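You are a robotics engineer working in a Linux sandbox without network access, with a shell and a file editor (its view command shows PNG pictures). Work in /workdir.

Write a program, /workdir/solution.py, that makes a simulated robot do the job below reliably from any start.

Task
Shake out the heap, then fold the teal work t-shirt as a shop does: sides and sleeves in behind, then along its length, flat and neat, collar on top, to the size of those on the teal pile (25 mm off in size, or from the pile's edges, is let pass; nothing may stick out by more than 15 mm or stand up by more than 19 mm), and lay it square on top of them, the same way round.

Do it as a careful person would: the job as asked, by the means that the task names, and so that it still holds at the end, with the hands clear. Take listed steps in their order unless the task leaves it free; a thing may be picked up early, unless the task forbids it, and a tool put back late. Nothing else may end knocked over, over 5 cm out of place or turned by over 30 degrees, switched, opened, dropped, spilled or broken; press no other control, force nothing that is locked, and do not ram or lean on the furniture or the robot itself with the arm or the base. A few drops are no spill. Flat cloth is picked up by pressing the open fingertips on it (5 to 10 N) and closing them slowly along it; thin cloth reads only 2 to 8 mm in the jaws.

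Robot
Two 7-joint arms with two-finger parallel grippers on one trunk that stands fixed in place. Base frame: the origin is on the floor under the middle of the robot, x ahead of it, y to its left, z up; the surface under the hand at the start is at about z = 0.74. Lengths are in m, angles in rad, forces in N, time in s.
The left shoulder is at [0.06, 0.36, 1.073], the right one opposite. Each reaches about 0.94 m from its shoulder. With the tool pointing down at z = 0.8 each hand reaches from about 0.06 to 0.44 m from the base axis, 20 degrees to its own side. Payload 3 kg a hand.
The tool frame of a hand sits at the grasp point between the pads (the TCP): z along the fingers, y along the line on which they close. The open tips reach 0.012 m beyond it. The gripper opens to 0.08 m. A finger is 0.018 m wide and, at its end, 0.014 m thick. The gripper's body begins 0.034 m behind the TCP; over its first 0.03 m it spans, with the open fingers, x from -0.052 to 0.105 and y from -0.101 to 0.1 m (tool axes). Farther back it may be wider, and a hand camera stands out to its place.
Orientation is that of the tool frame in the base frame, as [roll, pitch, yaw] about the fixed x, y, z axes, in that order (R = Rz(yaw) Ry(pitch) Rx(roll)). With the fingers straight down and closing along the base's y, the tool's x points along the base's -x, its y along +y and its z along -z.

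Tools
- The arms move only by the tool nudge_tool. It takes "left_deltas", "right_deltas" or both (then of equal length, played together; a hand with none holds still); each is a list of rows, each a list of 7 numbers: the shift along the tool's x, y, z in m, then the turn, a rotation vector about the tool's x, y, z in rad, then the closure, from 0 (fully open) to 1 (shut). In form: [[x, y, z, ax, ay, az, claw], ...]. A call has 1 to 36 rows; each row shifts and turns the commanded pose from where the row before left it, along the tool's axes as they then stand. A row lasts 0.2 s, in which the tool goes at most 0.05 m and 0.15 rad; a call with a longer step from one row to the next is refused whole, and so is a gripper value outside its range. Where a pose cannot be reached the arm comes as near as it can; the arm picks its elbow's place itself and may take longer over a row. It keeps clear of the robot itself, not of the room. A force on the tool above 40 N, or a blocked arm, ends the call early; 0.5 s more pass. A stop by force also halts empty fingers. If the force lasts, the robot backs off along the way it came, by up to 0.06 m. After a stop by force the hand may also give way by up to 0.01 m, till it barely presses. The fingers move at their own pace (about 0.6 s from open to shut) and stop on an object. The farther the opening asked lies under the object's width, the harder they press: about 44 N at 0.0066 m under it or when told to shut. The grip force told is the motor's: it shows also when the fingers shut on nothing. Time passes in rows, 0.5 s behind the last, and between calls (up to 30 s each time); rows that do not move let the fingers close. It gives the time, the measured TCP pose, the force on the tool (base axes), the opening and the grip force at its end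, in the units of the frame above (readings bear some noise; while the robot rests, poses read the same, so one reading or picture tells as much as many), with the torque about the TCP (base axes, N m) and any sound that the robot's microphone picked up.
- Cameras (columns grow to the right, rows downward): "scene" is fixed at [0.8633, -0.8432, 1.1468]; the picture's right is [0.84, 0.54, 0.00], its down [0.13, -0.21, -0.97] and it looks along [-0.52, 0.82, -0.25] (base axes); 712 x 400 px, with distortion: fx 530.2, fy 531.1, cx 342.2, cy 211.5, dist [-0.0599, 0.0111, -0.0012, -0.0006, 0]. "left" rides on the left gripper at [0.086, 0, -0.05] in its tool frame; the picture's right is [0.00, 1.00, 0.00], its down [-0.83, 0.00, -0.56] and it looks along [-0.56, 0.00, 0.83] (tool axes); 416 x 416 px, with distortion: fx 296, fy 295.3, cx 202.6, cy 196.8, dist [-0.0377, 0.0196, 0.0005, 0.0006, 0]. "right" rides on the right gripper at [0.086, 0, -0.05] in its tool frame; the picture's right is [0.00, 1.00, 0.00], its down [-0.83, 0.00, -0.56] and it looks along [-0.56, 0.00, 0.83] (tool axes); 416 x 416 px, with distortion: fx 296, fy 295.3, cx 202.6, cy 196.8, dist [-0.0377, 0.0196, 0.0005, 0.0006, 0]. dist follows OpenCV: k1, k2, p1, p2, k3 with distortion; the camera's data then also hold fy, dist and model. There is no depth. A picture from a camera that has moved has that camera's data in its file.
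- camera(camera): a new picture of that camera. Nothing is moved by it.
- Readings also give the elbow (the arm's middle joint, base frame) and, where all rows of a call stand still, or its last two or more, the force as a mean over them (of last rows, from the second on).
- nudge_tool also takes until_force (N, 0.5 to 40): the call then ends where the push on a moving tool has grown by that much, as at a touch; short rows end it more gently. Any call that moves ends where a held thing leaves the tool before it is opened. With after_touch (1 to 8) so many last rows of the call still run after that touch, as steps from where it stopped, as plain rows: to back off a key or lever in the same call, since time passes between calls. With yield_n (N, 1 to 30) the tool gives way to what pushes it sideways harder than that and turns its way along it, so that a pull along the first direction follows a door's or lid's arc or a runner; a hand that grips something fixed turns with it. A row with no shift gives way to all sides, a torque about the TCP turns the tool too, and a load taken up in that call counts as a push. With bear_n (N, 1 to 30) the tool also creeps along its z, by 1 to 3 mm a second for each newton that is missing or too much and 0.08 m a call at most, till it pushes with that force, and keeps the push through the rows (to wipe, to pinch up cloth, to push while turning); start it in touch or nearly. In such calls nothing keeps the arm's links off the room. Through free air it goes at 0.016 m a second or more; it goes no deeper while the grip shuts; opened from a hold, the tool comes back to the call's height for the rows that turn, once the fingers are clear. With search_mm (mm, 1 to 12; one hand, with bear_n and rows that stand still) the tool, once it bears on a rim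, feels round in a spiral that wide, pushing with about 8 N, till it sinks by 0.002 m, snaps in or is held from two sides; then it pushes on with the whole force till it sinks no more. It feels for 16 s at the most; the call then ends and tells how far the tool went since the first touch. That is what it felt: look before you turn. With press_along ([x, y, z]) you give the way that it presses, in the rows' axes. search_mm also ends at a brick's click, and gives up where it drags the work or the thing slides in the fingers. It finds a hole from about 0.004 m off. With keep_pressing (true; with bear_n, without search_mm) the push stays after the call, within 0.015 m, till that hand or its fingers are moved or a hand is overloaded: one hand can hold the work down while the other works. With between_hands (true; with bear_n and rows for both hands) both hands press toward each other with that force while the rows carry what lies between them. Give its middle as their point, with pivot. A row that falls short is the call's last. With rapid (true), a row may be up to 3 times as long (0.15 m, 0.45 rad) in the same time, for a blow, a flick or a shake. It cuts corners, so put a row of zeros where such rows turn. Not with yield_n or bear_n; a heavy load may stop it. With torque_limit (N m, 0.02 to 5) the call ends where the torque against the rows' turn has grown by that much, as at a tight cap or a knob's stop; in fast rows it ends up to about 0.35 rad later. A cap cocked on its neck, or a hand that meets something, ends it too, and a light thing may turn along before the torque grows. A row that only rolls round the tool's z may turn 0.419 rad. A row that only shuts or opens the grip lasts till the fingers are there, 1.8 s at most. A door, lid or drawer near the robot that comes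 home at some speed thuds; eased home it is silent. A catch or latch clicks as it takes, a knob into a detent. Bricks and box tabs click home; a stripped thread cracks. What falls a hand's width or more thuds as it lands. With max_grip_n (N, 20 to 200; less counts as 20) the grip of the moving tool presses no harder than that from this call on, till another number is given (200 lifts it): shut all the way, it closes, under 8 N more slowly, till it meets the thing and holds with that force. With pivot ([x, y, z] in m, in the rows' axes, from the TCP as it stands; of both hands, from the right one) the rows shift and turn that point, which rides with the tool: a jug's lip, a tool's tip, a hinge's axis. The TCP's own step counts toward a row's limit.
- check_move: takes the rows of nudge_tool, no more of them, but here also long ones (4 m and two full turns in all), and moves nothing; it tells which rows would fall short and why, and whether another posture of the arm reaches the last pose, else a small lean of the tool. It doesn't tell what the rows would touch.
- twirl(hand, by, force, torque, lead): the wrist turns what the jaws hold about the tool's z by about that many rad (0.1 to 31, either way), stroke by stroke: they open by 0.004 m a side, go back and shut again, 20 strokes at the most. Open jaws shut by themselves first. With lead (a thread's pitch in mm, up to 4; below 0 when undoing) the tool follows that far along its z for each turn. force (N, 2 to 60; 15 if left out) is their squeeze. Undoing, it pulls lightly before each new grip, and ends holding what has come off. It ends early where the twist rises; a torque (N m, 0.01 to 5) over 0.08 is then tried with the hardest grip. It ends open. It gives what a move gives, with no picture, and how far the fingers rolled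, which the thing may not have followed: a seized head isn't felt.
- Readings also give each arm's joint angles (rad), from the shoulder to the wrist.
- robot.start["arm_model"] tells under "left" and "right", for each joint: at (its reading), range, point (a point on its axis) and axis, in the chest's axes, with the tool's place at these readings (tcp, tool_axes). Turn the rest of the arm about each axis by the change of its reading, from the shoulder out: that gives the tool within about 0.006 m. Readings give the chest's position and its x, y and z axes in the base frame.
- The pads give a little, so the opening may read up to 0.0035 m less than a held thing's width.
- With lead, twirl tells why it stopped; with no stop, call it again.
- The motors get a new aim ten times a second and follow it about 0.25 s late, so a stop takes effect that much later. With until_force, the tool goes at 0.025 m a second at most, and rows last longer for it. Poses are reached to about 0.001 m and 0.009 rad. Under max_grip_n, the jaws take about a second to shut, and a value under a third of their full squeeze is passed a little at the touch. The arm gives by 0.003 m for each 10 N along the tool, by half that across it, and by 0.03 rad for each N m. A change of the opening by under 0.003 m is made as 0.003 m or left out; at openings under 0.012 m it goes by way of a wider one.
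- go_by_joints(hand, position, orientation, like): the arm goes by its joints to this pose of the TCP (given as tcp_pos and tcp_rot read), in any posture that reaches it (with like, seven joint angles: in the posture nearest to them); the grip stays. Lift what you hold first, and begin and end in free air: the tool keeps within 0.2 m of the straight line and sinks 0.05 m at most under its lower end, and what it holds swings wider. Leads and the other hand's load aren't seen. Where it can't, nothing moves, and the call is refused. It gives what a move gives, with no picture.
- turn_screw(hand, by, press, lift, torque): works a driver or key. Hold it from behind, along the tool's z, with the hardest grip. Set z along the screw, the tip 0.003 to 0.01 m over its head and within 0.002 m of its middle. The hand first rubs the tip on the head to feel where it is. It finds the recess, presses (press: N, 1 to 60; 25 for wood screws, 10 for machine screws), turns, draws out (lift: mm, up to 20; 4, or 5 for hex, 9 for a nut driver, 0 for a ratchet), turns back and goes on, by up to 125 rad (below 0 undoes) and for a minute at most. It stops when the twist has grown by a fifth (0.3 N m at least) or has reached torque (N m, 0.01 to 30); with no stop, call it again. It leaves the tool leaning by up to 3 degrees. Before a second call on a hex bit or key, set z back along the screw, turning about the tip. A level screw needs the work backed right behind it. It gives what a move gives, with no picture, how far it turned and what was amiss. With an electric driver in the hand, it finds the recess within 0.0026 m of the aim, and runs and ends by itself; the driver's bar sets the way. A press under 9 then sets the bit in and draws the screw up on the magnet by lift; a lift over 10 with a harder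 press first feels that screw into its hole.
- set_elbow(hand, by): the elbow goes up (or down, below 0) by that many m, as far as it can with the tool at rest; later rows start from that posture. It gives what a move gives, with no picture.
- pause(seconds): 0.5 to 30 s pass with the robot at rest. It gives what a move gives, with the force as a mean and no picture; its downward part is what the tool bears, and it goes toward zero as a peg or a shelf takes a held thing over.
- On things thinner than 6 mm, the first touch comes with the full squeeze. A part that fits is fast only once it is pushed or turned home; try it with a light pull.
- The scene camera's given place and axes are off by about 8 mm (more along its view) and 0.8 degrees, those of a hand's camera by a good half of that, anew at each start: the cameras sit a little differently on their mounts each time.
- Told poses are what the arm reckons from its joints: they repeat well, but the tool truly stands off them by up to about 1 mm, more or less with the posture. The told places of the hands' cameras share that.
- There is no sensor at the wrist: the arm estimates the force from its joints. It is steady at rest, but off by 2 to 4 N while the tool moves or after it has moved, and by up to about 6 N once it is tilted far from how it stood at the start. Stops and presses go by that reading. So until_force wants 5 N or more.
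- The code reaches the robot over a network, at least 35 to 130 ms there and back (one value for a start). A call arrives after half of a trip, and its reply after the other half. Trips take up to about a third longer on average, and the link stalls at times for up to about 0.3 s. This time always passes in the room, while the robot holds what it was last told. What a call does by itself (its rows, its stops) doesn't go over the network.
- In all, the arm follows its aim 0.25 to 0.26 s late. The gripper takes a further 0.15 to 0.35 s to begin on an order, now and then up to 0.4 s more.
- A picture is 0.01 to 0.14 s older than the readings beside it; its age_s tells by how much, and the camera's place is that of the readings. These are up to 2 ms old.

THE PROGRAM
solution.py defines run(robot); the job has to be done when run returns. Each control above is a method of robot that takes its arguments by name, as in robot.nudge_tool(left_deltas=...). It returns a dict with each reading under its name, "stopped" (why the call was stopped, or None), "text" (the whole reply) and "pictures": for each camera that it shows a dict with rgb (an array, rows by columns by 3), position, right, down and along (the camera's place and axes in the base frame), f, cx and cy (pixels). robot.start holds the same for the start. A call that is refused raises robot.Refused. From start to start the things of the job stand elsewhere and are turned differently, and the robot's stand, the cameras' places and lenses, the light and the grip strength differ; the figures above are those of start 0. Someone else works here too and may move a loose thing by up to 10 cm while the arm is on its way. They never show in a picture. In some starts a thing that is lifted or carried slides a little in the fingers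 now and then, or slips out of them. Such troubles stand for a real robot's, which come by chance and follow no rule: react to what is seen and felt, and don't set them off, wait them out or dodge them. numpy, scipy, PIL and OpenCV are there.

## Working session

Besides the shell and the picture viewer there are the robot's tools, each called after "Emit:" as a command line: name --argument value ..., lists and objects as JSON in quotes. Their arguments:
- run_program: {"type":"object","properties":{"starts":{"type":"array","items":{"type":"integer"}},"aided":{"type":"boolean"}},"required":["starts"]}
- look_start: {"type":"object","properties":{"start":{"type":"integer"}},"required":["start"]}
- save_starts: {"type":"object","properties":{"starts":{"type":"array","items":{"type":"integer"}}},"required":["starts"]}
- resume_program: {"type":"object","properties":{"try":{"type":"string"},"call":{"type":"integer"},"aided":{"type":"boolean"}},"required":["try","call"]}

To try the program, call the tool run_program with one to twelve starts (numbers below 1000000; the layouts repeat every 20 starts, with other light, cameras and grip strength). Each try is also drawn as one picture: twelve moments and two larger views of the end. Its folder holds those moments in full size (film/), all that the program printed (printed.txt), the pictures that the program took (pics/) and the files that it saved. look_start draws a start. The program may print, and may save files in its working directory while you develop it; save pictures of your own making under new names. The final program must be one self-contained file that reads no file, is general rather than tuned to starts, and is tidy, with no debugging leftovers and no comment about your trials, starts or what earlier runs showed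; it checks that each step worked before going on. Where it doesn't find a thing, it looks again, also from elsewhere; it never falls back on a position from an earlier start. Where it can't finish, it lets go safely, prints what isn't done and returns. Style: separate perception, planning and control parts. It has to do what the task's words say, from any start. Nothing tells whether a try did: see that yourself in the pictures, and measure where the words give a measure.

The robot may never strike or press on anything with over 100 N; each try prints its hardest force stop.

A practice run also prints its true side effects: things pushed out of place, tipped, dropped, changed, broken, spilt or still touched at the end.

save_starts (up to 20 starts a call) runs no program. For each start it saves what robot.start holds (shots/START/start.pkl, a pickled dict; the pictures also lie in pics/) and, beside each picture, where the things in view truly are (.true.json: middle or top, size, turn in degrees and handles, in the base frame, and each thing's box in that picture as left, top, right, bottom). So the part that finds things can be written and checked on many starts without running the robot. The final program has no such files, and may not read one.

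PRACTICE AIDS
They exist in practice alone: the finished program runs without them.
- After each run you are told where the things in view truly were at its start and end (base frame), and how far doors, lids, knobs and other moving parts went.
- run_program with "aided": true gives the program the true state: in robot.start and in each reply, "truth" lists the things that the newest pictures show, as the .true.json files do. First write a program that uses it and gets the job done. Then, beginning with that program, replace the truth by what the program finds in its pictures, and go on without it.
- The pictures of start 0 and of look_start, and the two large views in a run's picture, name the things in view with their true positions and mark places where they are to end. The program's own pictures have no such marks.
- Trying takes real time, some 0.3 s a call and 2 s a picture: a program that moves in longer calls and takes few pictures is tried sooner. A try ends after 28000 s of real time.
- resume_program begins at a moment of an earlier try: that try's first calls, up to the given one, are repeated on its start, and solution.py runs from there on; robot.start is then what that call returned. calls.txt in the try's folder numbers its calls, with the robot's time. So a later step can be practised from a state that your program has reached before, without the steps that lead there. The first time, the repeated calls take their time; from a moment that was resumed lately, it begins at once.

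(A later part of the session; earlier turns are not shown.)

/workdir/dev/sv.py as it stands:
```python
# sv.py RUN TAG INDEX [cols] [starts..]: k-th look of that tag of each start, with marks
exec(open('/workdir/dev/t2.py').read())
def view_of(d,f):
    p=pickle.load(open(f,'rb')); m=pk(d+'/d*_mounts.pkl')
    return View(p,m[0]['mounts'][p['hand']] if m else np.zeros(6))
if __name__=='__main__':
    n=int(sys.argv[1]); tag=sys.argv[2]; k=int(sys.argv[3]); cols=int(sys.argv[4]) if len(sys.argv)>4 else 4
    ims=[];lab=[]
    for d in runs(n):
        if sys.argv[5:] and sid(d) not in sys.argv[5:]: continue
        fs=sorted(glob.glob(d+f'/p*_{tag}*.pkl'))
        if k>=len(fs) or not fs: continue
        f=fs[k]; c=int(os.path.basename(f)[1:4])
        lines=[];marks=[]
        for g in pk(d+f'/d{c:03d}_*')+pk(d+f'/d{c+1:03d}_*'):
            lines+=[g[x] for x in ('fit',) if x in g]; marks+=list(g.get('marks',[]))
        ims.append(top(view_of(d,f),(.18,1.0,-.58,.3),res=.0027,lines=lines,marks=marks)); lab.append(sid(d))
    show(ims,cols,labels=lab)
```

```bash
cd /workdir; python3 dev/r5.py 34,35,36,37 -1 2>&1 | tail -40; tail -75 runs/037_start42/log.txt | cut -c1-220
```

```text
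42 {}
   0 L [130, 134, 134, 136] R [137, 147, 151, 155] near -170 far 180 h [25. 42. 44.] top 46 [[145, 87], [113, -131], [101, -91], [65, 87]]
      bulge off near end far level bump [ 8. 19. -5. -7.  5. 25. 20.] ['something stands up']
42 {}
   0 L [122, 124, 138, 128] R [129, 135, 141, 143] near -172 far 182 h [24. 38. 43.] top 46 [[127, 99], [108, -101], [99, -73], [53, 67]]
      bulge off near end far level bump [  4.  14.  -3. -19.   7.  24.  19.] ['something stands up']
42 {}
42 {}
   0 L [124, 124, 124, 116] R [129, 135, 137, 145] near -174 far 186 h [24. 39. 46.] top 47 [[146, 84], [122, -115], [99, -63], [56, 57]]
      bulge off near end far level bump [ 6. 13. -1. -9. 11. 24. 22.] ['something stands up']
   1 L [126, 124, 124, 124] R [129, 135, 139, 147] near -172 far 182 h [24. 34. 44.] top 37 [[146, 84], [122, -115], [99, -63], [55, 57]]
      bulge off near end far level bump [  8.  11.  -3. -13.   7.  24.  20.] ['something stands up']
   2 L [128, 126, 120, 128] R [129, 137, 137, 147] near -174 far 186 h [24. 34. 39.] top 37 [[146, 84], [124, -115], [99, -62], [55, 57]]
      bulge off near end far level bump [ 8. 11. -1. -7. 11. 24. 14.] []
#27 pat<run t=325.7 real=349  
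    r p=[ 0.509 -0.313  0.854] F=[0.8, 1.8, -3.6] w=0.025 q=[-1.5, -1.3, 1.6, 2.4, 1.5, 1.3, -2.5]
#28 pat<run t=327.1 real=355  
    r p=[ 0.597 -0.303  0.834] F=[1.0, 1.1, -1.5] w=0.025 q=[-1.7, -1.4, 1.7, 2.1, 1.5, 1.3, -2.5]
#29 press<pat t=329.1 real=371  
    r p=[ 0.597 -0.304  0.817] F=[0.6, 1.9, 2.4] w=0.025 q=[-1.7, -1.4, 1.8, 2.1, 1.5, 1.3, -2.5]
#30 pat<run t=329.9 real=378  
    r p=[ 0.596 -0.304  0.859] F=[0.0, 1.8, -0.6] w=0.025 q=[-1.7, -1.3, 1.7, 2.2, 1.4, 1.4, -2.4]
#31 look_at_pile<inspect t=333.6 real=382  
    l p=[0.399 0.101 1.249] F=[-0.4, 1.2, -0.3] w=0.0497 q=[0.6, -0.4, 0.1, 2.0, 0.0, 1.5, -0.0] 
    r p=[ 0.432 -0.359  1.143] F=[0.3, 2.4, -3.2] w=0.0799 q=[-1.6, -1.4, 1.0, 2.2, 0.6, 1.9, -1.1]
#32 camera right {'own_corners': [[0.612, -0.326, 0.796], [0.624, -0.526, 0.797], [0.592, -0.478, 0.797], [0.527, -0.368, 0.802]], 'neck': [0.653, -0.41, 0.79], 'top_z': 0.822, 'lies_open': 0.29}
#33 look_at_pile<inspect t=335.1 real=385  
    l p=[0.4   0.101 1.25 ] F=[-0.2, -0.1, 0.0] w=0.0497 q=[0.6, -0.4, 0.1, 2.0, 0.0, 1.5, -0.0] 
    r p=[ 0.461 -0.523  1.144] F=[0.5, 1.7, -1.5] w=0.0799 q=[-2.1, -1.0, 1.2, 1.9, 0.6, 2.0, -1.3]
#34 camera right {'own_corners': [[0.612, -0.326, 0.796], [0.624, -0.526, 0.797], [0.592, -0.478, 0.797], [0.527, -0.368, 0.802]], 'neck': [0.653, -0.41, 0.79], 'top_z': 0.822, 'lies_open': 0.29}
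#35 look_at_pile<inspect t=336.6 real=387  
    l p=[0.4   0.099 1.25 ] F=[0.9, -1.0, 0.7] w=0.0497 q=[0.6, -0.4, 0.1, 2.0, 0.0, 1.5, -0.0] 
    r p=[ 0.565 -0.42   1.146] F=[-3.0, 0.9, -1.0] w=0.0799 q=[-2.2, -1.1, 1.4, 1.4, 0.5, 2.2, -1.0]
#36 camera right {'own_corners': [[0.612, -0.326, 0.796], [0.624, -0.526, 0.797], [0.592, -0.478, 0.797], [0.527, -0.368, 0.802]], 'neck': [0.653, -0.41, 0.79], 'top_z': 0.822, 'lies_open': 0.29}
  * laid [128, 124, 124, 130, 140, 148] -0.172 [25. 40. 58.]
#37 pat<run t=341.7 real=396  
    r p=[ 0.576 -0.553  0.824] F=[0.1, 2.7, 0.2] w=0.0254 q=[-2.4, -0.9, 2.0, 2.1, 1.1, 0.9, -2.8]
#38 press<pat t=343.7 real=412  
    r p=[ 0.577 -0.553  0.812] F=[0.4, 0.5, 4.2] w=0.0252 q=[-2.4, -0.9, 2.0, 2.1, 1.2, 0.9, -2.8]
#39 pat<run t=344.5 real=417  
    r p=[ 0.577 -0.553  0.846] F=[0.1, 3.7, -0.5] w=0.0254 q=[-2.4, -0.9, 2.0, 2.1, 1.1, 0.9, -2.8]
#40 pat<run t=346.4 real=422  
    r p=[ 0.373 -0.58   0.825] F=[0.0, 1.0, -0.8] w=0.0254 q=[-2.2, -0.7, 1.8, 2.7, 1.2, 0.7, -3.2]
#41 press<pat t=348.4 real=436  
    r p=[ 0.373 -0.58   0.814] F=[-0.2, 1.9, 0.9] w=0.0254 q=[-2.2, -0.7, 1.9, 2.6, 1.3, 0.7, -3.2]
#42 pat<run t=349.2 real=443  
    r p=[ 0.373 -0.579  0.848] F=[-0.6, 4.4, -1.3] w=0.0254 q=[-2.1, -0.7, 1.7, 2.7, 1.2, 0.7, -3.1]
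#43 pat<run t=351.6 real=447  
    r p=[ 0.319 -0.354  0.855] F=[1.4, 2.0, -2.8] w=0.0254 q=[-1.0, -1.4, 1.6, 3.0, 1.6, 1.4, -2.6]
    NOTE right hand out of reach, approached as far as the arm can: row 5 (row 5: joint 4 at its end (1 is at the shoulder); short by 0.006 m and 0.0 rad)
#44 pat<run t=352.4 real=450  
    r p=[ 0.315 -0.347  0.83 ] F=[0.3, 2.0, -0.7] w=0.0254 q=[-1.0, -1.4, 1.7, 3.0, 1.7, 1.4, -2.6]
#45 press<pat t=354.4 real=467  
    r p=[ 0.315 -0.347  0.817] F=[-1.8, 2.2, 0.1] w=0.0254 q=[-1.0, -1.4, 1.8, 3.0, 1.7, 1.4, -2.6]
#46 pat<run t=355.2 real=475  
    r p=[ 0.317 -0.349  0.845] F=[-0.8, 1.9, -2.6] w=0.0254 q=[-0.9, -1.4, 1.6, 3.0, 1.6, 1.4, -2.6]
    NOTE right hand out of reach, approached as far as the arm can: row 1 (row 1: joint 4 at its end (1 is at the shoulder); short by 0.01 m and 0.0 rad)
  * SHORT right 0.010 [ 0.316 -0.348  0.855  1.747  0.     0.     0.688]
#47 pat<run t=356.4 real=480  
    r p=[ 0.406 -0.333  0.824] F=[-0.4, 2.6, 0.0] w=0.0254 q=[-1.3, -1.4, 1.7, 2.7, 1.6, 1.4, -2.6]
#48 press<pat t=358.4 real=497  
    r p=[ 0.407 -0.332  0.812] F=[-0.5, 3.0, 1.5] w=0.0254 q=[-1.3, -1.4, 1.7, 2.7, 1.7, 1.4, -2.6]
#49 pat<run t=359.2 real=504  
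    r p=[ 0.405 -0.332  0.847] F=[-0.7, 0.8, -2.5] w=0.0254 q=[-1.2, -1.4, 1.6, 2.8, 1.6, 1.4, -2.6]
#50 pat<run t=360.6 real=508  
    r p=[ 0.507 -0.324  0.846] F=[-1.8, 2.5, -0.3] w=0.0254 q=[-1.5, -1.4, 1.7, 2.4, 1.5, 1.4, -2.6]
#51 press<pat t=362.6 real=514  
    r p=[ 0.507 -0.324  0.834] F=[-1.0, 1.8, 1.8] w=0.0254 q=[-1.5, -1.4, 1.7, 2.4, 1.6, 1.4, -2.6]
#52 pat<run t=363.5 real=517  
    r p=[ 0.506 -0.324  0.87 ] F=[-0.5, 1.5, -0.9] w=0.0254 q=[-1.5, -1.4, 1.6, 2.4, 1.5, 1.4, -2.6]
#53 pat<run t=364.7 real=520  
    r p=[ 0.555 -0.308  0.824] F=[-1.6, 2.6, -1.1] w=0.0254 q=[-1.6, -1.4, 1.7, 2.3, 1.6, 1.4, -2.5]
#54 press<pat t=366.7 real=537  
    r p=[ 0.555 -0.308  0.813] F=[0.4, 0.5, 3.0] w=0.0254 q=[-1.6, -1.4, 1.7, 2.3, 1.6, 1.4, -2.5]
#55 pat<run t=367.7 real=545  
    r p=[ 0.554 -0.308  0.847] F=[-0.5, -0.5, -1.0] w=0.0254 q=[-1.6, -1.4, 1.7, 2.3, 1.5, 1.4, -2.5]
#56 look_at_pile<inspect t=370.7 real=548  
    l p=[0.4  0.1  1.25] F=[1.7, 0.1, 0.3] w=0.0497 q=[0.6, -0.4, 0.1, 2.0, 0.0, 1.5, -0.0] 
    r p=[ 0.432 -0.357  1.145] F=[-2.2, 2.9, -1.2] w=0.0799 q=[-1.6, -1.4, 1.0, 2.2, 0.7, 1.9, -1.1]
#57 camera right {'own_corners': [[0.612, -0.326, 0.795], [0.626, -0.525, 0.797], [0.592, -0.477, 0.797], [0.527, -0.368, 0.802]], 'neck': [0.653, -0.41, 0.79], 'top_z': 0.822, 'lies_open': 0.29}
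#58 look_at_pile<inspect t=373.0 real=551  
    l p=[0.399 0.102 1.25 ] F=[1.1, -1.2, -0.6] w=0.0497 q=[0.6, -0.4, 0.1, 2.0, 0.0, 1.5, -0.0] 
    r p=[ 0.46  -0.523  1.142] F=[0.3, 3.6, -0.6] w=0.0799 q=[-2.1, -1.0, 1.2, 1.9, 0.6, 2.0, -1.3]
#59 camera right {'own_corners': [[0.612, -0.326, 0.795], [0.626, -0.525, 0.797], [0.592, -0.477, 0.797], [0.527, -0.368, 0.802]], 'neck': [0.653, -0.41, 0.79], 'top_z': 0.822, 'lies_open': 0.29}
#60 look_at_pile<inspect t=375.2 real=553  
    l p=[0.401 0.099 1.25 ] F=[0.4, 0.3, -1.0] w=0.0497 q=[0.6, -0.4, 0.1, 2.0, 0.0, 1.5, -0.0] 
    r p=[ 0.566 -0.419  1.146] F=[-0.3, 1.4, -1.3] w=0.0799 q=[-2.2, -1.1, 1.4, 1.4, 0.5, 2.2, -1.0]
#61 camera right {'own_corners': [[0.612, -0.326, 0.795], [0.626, -0.525, 0.797], [0.592, -0.477, 0.797], [0.527, -0.368, 0.802]], 'neck': [0.653, -0.41, 0.79], 'top_z': 0.822, 'lies_open': 0.29}
  * laid [128, 126, 128, 130, 138, 146] -0.174 [25. 36. 53.]
```

```bash
cd /workdir; cat dev/st.py | head -60; cat dev/ik.py | head -60; cat dev/tp.py; cat dev/r2.py; grep -n "push" -A6 runs/032_start65/log.txt | tail -60 | cut -c1-200
```

```text
# stereo height maps
exec(open('/workdir/dev/sv.py').read().split("if __name__")[0])
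def sweep(views,fr,vr,ur,zs,res=.002,win=4):
    Vv,Uu=np.meshgrid(np.arange(*vr,res),np.arange(*ur,res),indexing='ij'); P=fr.point(Vv,Uu); C=[]
    G=[]
    for v in views:
        g=np.log(v.rgb.astype(np.float32).mean(2)+6); G.append(cv2.GaussianBlur(g,(0,0),.6))
    B=lambda a,s:cv2.GaussianBlur(a,(0,0),s)
    for z in zs:
        I=[v.sample(g,at_height(P,z)) for v,g in zip(views,G)]; I=[i-B(i,5) for i in I]; I=[i/np.sqrt(B(i*i,win)+1e-5) for i in I]
        C.append(np.mean([B(I[a]*I[b],win) for a in range(len(I)) for b in range(a)],0))
    C=1-np.array(C); S=np.zeros_like(C)
    from scipy.ndimage import grey_erosion
    pen=-np.minimum(abs(np.arange(-12,13))*.05,.6)[:,None]
    for ax in (1,2):
        for sg in (1,-1):
            c=np.moveaxis(C,ax,0)[::sg]; L=c[0]; o=[L]
            for k in range(1,len(c)):
                m=L.min(0); L=c[k]+np.minimum(grey_erosion(L,structure=pen,mode='nearest'),m+.9)-m; o.append(L)
            S+=np.moveaxis(np.array(o)[::sg],0,ax)
    H=zs[S.argmin(0)]; H=cv2.medianBlur(H.astype(np.float32),5)
    pts=np.dstack([P,H]); rgb=views[-1].sample(views[-1].rgb,pts); cl=np.all([v.sample(v.cloth,pts)>.5 for v in views],0)
    return H,rgb,cl
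def paint(H,cl,lo,hi):
    im=cv2.applyColorMap(np.clip((H-lo)/(hi-lo)*255,0,255).astype(np.uint8),cv2.COLORMAP_TURBO)[...,::-1].copy(); im[~cl]//=4; return im
def bright(im):
    g=im.astype(float); sel=g[...,1]>g[...,0]*1.25; m=np.median(g[...,1][sel]) if sel.any() else 100
    return np.clip(g*125/m,0,255).astype(np.uint8)
def true_pile(d):
    for f in sorted(glob.glob(d+'/p*.pkl'))[::-1]:
        t=[q for q in pickle.load(open(f,'rb'))['truth'] or [] if 'folded' in q['name']]
        if t: q=max(t,key=lambda q:q['centre'][2]); return Rectangle(q['centre'][:2],rad(q['yaw']+90),.372,.286)
if __name__=='__main__':
    n=int(sys.argv[1]); ims=[];lab=[]
    for d in runs(n):
        if sys.argv[2:] and sid(d) not in sys.argv[2:]: continue
        R=sorted(glob.glob(d+'/p*_dev_stereo_right.pkl'))[-4:-1]
        if not R: continue
        p=true_pile(d); H,rgb,cl=sweep([view_of(d,f) for f in R],p,(-.22,.22),(-.19,.19),np.arange(.775,.845,.001))
        inner=np.zeros_like(cl); inner[32:-32,38:-38]=1
        print(sid(d),'top pct 10/50/90/99.5',(np.percentile(H[inner&cl],[10,50,90,99.5])-.788)*1000)
        for im in (bright(rgb),paint(H,cl,.788,.838)):
            im=cv2.resize(im,None,fx=1.5,fy=1.5); cv2.rectangle(im,(int(47*.75),int(34*.75)),(int(333*.75),int(406*.75)),(255,255,255),1); ims.append(im); lab.append(sid(d))
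    show(ims,6,labels=lab)
exec(open('/workdir/dev/t2.py').read())
_S=pickle.load(open(sorted(glob.glob('/workdir/shots/*/start.pkl'))[0],'rb')); AM=_S['arm_model']; CH=vec(0,0,1.073)
def fk(hand,q,pts=False):
    m=AM[hand]; R=np.eye(3); t=np.zeros(3); P=[];A=[]
    for k in range(7):
        p=R@np.array(m['point'][k])+t; a=R@unit(m['axis'][k]); P.append(p+CH); A.append(a)
        r=Rotation.from_rotvec(a*(q[k]-m['at'][k])).as_matrix(); R=r@R; t=r@(t-p)+p
    return R@np.array(m['tcp'])+t+CH, R@np.array(m['tool_axes']).T, np.array(P), np.array(A)
def ik(hand,p,q):
    q=np.array(q,float); lo,hi=np.array(AM[hand]['range']).T; G=tool_axes(p[3],p[4:6])
    for it in range(60):
        x,R,P,A=fk(hand,q); e=np.r_[p[:3]-x,0.3*Rotation.from_matrix(G@R.T).as_rotvec()]
        if norm(e)<2e-4: break
        J=np.c_[np.cross(A,x-P),0.3*A].T; free=np.ones(7)
        for _ in range(2):
            Jf=J*free; dq=Jf.T@np.linalg.solve(Jf@Jf.T+1e-4*np.eye(6),e); free=free*((q+dq>lo)&(q+dq<hi))
        q=np.clip(q+dq*min(1,0.3/max(norm(dq),1e-9)),lo,hi)
    return q,norm(e)
def follow(hand,way,q=None,show=True):
    q=np.array(AM[hand]['at']) if q is None else q; x,R,_,_=fk(hand,q)
    lean=unit(R[:2,2])*np.arccos(np.clip(-R[2,2],-1,1)); lv=tool_axes(0,lean); yaw=np.arctan2(-R[:,0]@lv[:,1],R[:,0]@lv[:,0]); g=azimuth(hand,x)+SIDE[hand]*q[6]
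    now=vec(*x,g+wrap(yaw-g),*lean,0); out=[]
    for w in way:
        worst=0
        for p in interpolate({hand:now},{hand:[w]},.05,.15)[hand]: q,e=ik(hand,p,q); worst=max(worst,e)
        now=np.nan_to_num(w); out.append((q,worst))
        if show: print(hand,w[:3],'yaw %4.0f lean %3.0f'%(np.degrees(w[3]),np.degrees(norm(w[4:6]))),np.round(q,2),'err %.3f'%worst)
    return out
# tp.py RUNDIR: true places of the pile at each picture
import sys,glob,pickle,os
last=None
for f in sorted(glob.glob(sys.argv[1]+'/p*.pkl')):
    t=[(q['name'][:6],q['centre'],q['yaw']) for q in pickle.load(open(f,'rb'))['truth'] or [] if 'folded' in q['name'] or 'board' in q['name']]
    if t and t!=last: print(os.path.basename(f),t); last=t
# r2.py RUN [starts]: table stages (flat, strip, packet)
exec(open('/workdir/dev/st.py').read().split("if __name__=='__main__':\n    n=int(sys.argv[1]); ims=[];lab=[]")[0])
n=int(sys.argv[1]); ims=[];lab=[]
for d in runs(n):
    if sys.argv[2:] and sid(d) not in sys.argv[2:]: continue
    g=sorted(glob.glob(d+'/d*_grips.pkl'))
    if not g: continue
    c=int(os.path.basename(g[-2 if len(g)>1 else 0])[1:4]); M=[pickle.load(open(f,'rb'))['marks'] for f in g[-2:]]
    L=[f for f in sorted(glob.glob(d+'/p*_survey_left.pkl')) if int(os.path.basename(f)[1:4])>=c-1]
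    row=[bright(top(view_of(d,f),box,res=.0024,grid=False,marks=m)) for f,box,m in zip(L[:1]+L[2:4],[(.2,.95,-.48,.22),(.2,.95,-.35,.1),(.2,.95,-.35,.06)],[M[0][:2]+M[-1][:1],[],[]])]
    ims.append(np.hstack(row)); lab.append(sid(d))
show(ims,3,labels=lab)
266:  * push [ 0.5   -0.652] 12.319 [ 0.479 -0.437] 9.000 [89.982, 99.000]
267:#102 push_board<stack t=249.3 real=1958  
268-    r p=[ 0.476 -0.845  0.758] F=[-0.8, -0.4, -0.5] w=0.0781 q=[-0.8, 0.8, -0.0, 1.7, 0.2, 0.8, -2.8]
269:#103 touch_down<push_board t=250.7 real=1961  
270-    r p=[ 0.476 -0.843  0.751] F=[-4.3, 3.6, 8.9] w=0.0781 q=[-0.8, 0.8, -0.0, 1.7, 0.2, 0.8, -2.8]
271:#104 push_board<stack t=251.4 real=1961  
272-    r p=[ 0.476 -0.844  0.751] F=[-1.9, 3.2, 4.5] w=0.0781 q=[-0.8, 0.8, -0.0, 1.7, 0.2, 0.8, -2.8]
273:#105 push_board<stack t=255.2 real=1968  
274-    r p=[ 0.425 -0.728  0.753] F=[-0.9, 1.7, -1.7] w=0.0781 q=[-0.8, 0.6, -0.0, 2.2, 0.2, 0.5, -2.6]
275:#106 push_board<stack t=256.7 real=1970  
276-    r p=[ 0.529 -0.728  0.754] F=[-1.3, 0.7, -0.3] w=0.0781 q=[-0.7, 0.7, -0.0, 1.9, 0.2, 0.6, -2.4]
277:#107 push_board<stack t=260.4 real=1977  
278-    r p=[ 0.549 -0.612  0.755] F=[-1.3, 0.7, -0.6] w=0.0781 q=[-0.5, 0.6, 0.1, 2.1, 0.2, 0.5, -2.4]
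279:#108 push_board<stack t=262.2 real=1979  
280-    r p=[ 0.55  -0.622  1.   ] F=[-1.7, 0.1, -1.9] w=0.0781 q=[-0.5, 0.2, 0.0, 2.0, 0.1, 1.0, -2.3]
281-#109 survey<stack t=265.3 real=1983  
282-    l p=[0.47  0.011 1.35 ] F=[-0.1, -2.2, 2.1] w=0.0781 q=[0.6, 0.1, 0.0, 1.2, 0.3, 2.0, 0.7] 
283-    r p=[ 0.467 -0.423  1.349] F=[-1.5, 0.1, 0.1] w=0.0781 q=[-0.4, -0.2, 0.3, 1.5, -0.0, 2.1, -0.2]
284-#110 camera left {'own_corners': [[0.456, -0.053, 0.773], [0.478, -0.223, 0.784], [0.345, -0.167, 0.75], [0.374, -0.108, 0.793]], 'neck': [0.253, -0.167, 0.734], 'top_z': 0.796, 'lies_open': 0.27}
285-#111 camera right {'own_corners': [[0.456, -0.053, 0.773], [0.478, -0.223, 0.784], [0.345, -0.167, 0.75], [0.374, -0.108, 0.793]], 'neck': [0.253, -0.167, 0.734], 'top_z': 0.796, 'lies_open': 0.27
--
446:  * push [ 0.481 -0.466] -0.024 [ 0.5   -0.652] 12.319 [-84.576, -77.681]
447:#171 push_board<return_board t=375.3 real=3045  
448-    r p=[ 0.455 -0.278  0.766] F=[-3.4, 0.1, 23.9] w=0.0796 q=[0.1, 0.5, 0.3, 2.3, -1.1, 1.1, -0.2]
449-  * SHORT right 0.008 [ 0.454 -0.282  0.759  1.57  -0.    -0.855  0.   ]
450:#172 touch_down<push_board t=376.7 real=3062  
451-    r p=[ 0.455 -0.276  0.766] F=[-0.7, -3.1, 14.8] w=0.08 q=[0.1, 0.5, 0.3, 2.3, -1.1, 1.1, -0.2]
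452:#173 push_board<return_board t=377.4 real=3070  
453-    r p=[ 0.455 -0.28   0.768] F=[0.3, 2.6, 9.2] w=0.08 q=[0.1, 0.5, 0.3, 2.3, -1.1, 1.1, -0.2]
454:#174 push_board<return_board t=381.2 real=3112  
455-    r p=[ 0.44  -0.381  0.769] F=[-0.7, -3.5, 7.5] w=0.08 q=[-0.0, 0.4, 0.2, 2.5, -1.3, 1.0, -0.2]
456:#175 push_board<return_board t=381.9 real=3121  
457-    r p=[ 0.434 -0.379  0.769] F=[1.3, -2.0, 6.8] w=0.08 q=[0.0, 0.4, 0.2, 2.5, -1.3, 1.0, -0.2]
458:#176 push_board<return_board t=385.7 real=3160  
459-    r p=[ 0.426 -0.48   0.77 ] F=[0.2, -0.9, 3.2] w=0.08 q=[-0.1, 0.4, 0.0, 2.6, -1.7, 0.8, -0.2]
460:#177 push_board<return_board t=387.4 real=3171  
461-    r p=[ 0.424 -0.469  1.   ] F=[0.9, -1.0, 2.8] w=0.08 q=[-0.1, -0.4, 0.1, 2.8, -1.1, 0.9, -1.0]
462-#178 look_at_pile<stack t=390.4 real=3174  
463-    l p=[0.4   0.101 1.25 ] F=[-0.6, -1.4, -0.6] w=0.0503 q=[0.1, -0.4, 0.4, 2.0, 0.2, 1.5, -0.2] 
464-    r p=[ 0.492 -0.653  1.217] F=[-2.2, -0.5, 0.1] w=0.08 q=[-0.3, 0.1, -0.2, 1.5, -0.3, 1.9, -0.7]
465-    TRUE {'name': 'teal work t-shirt', 'centre': [0.492, -0.641, 0.79], 'corners': [[0.663, -0.792, 0.785], [0.571, -0.41, 0.753], [0.307, -0.536, 0.791], [0.343, -0.802, 0.802]], 'top_z': 0.823, 
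466-    TRUE {'name': 'folded teal t-shirt', 'centre': [0.477, -0.658, 0.776], 'size': [0.286, 0.372, 0.02], 'yaw': -79.0, 'tilt': 3, 'foot_top_z': [0.759, 0.793]}
```

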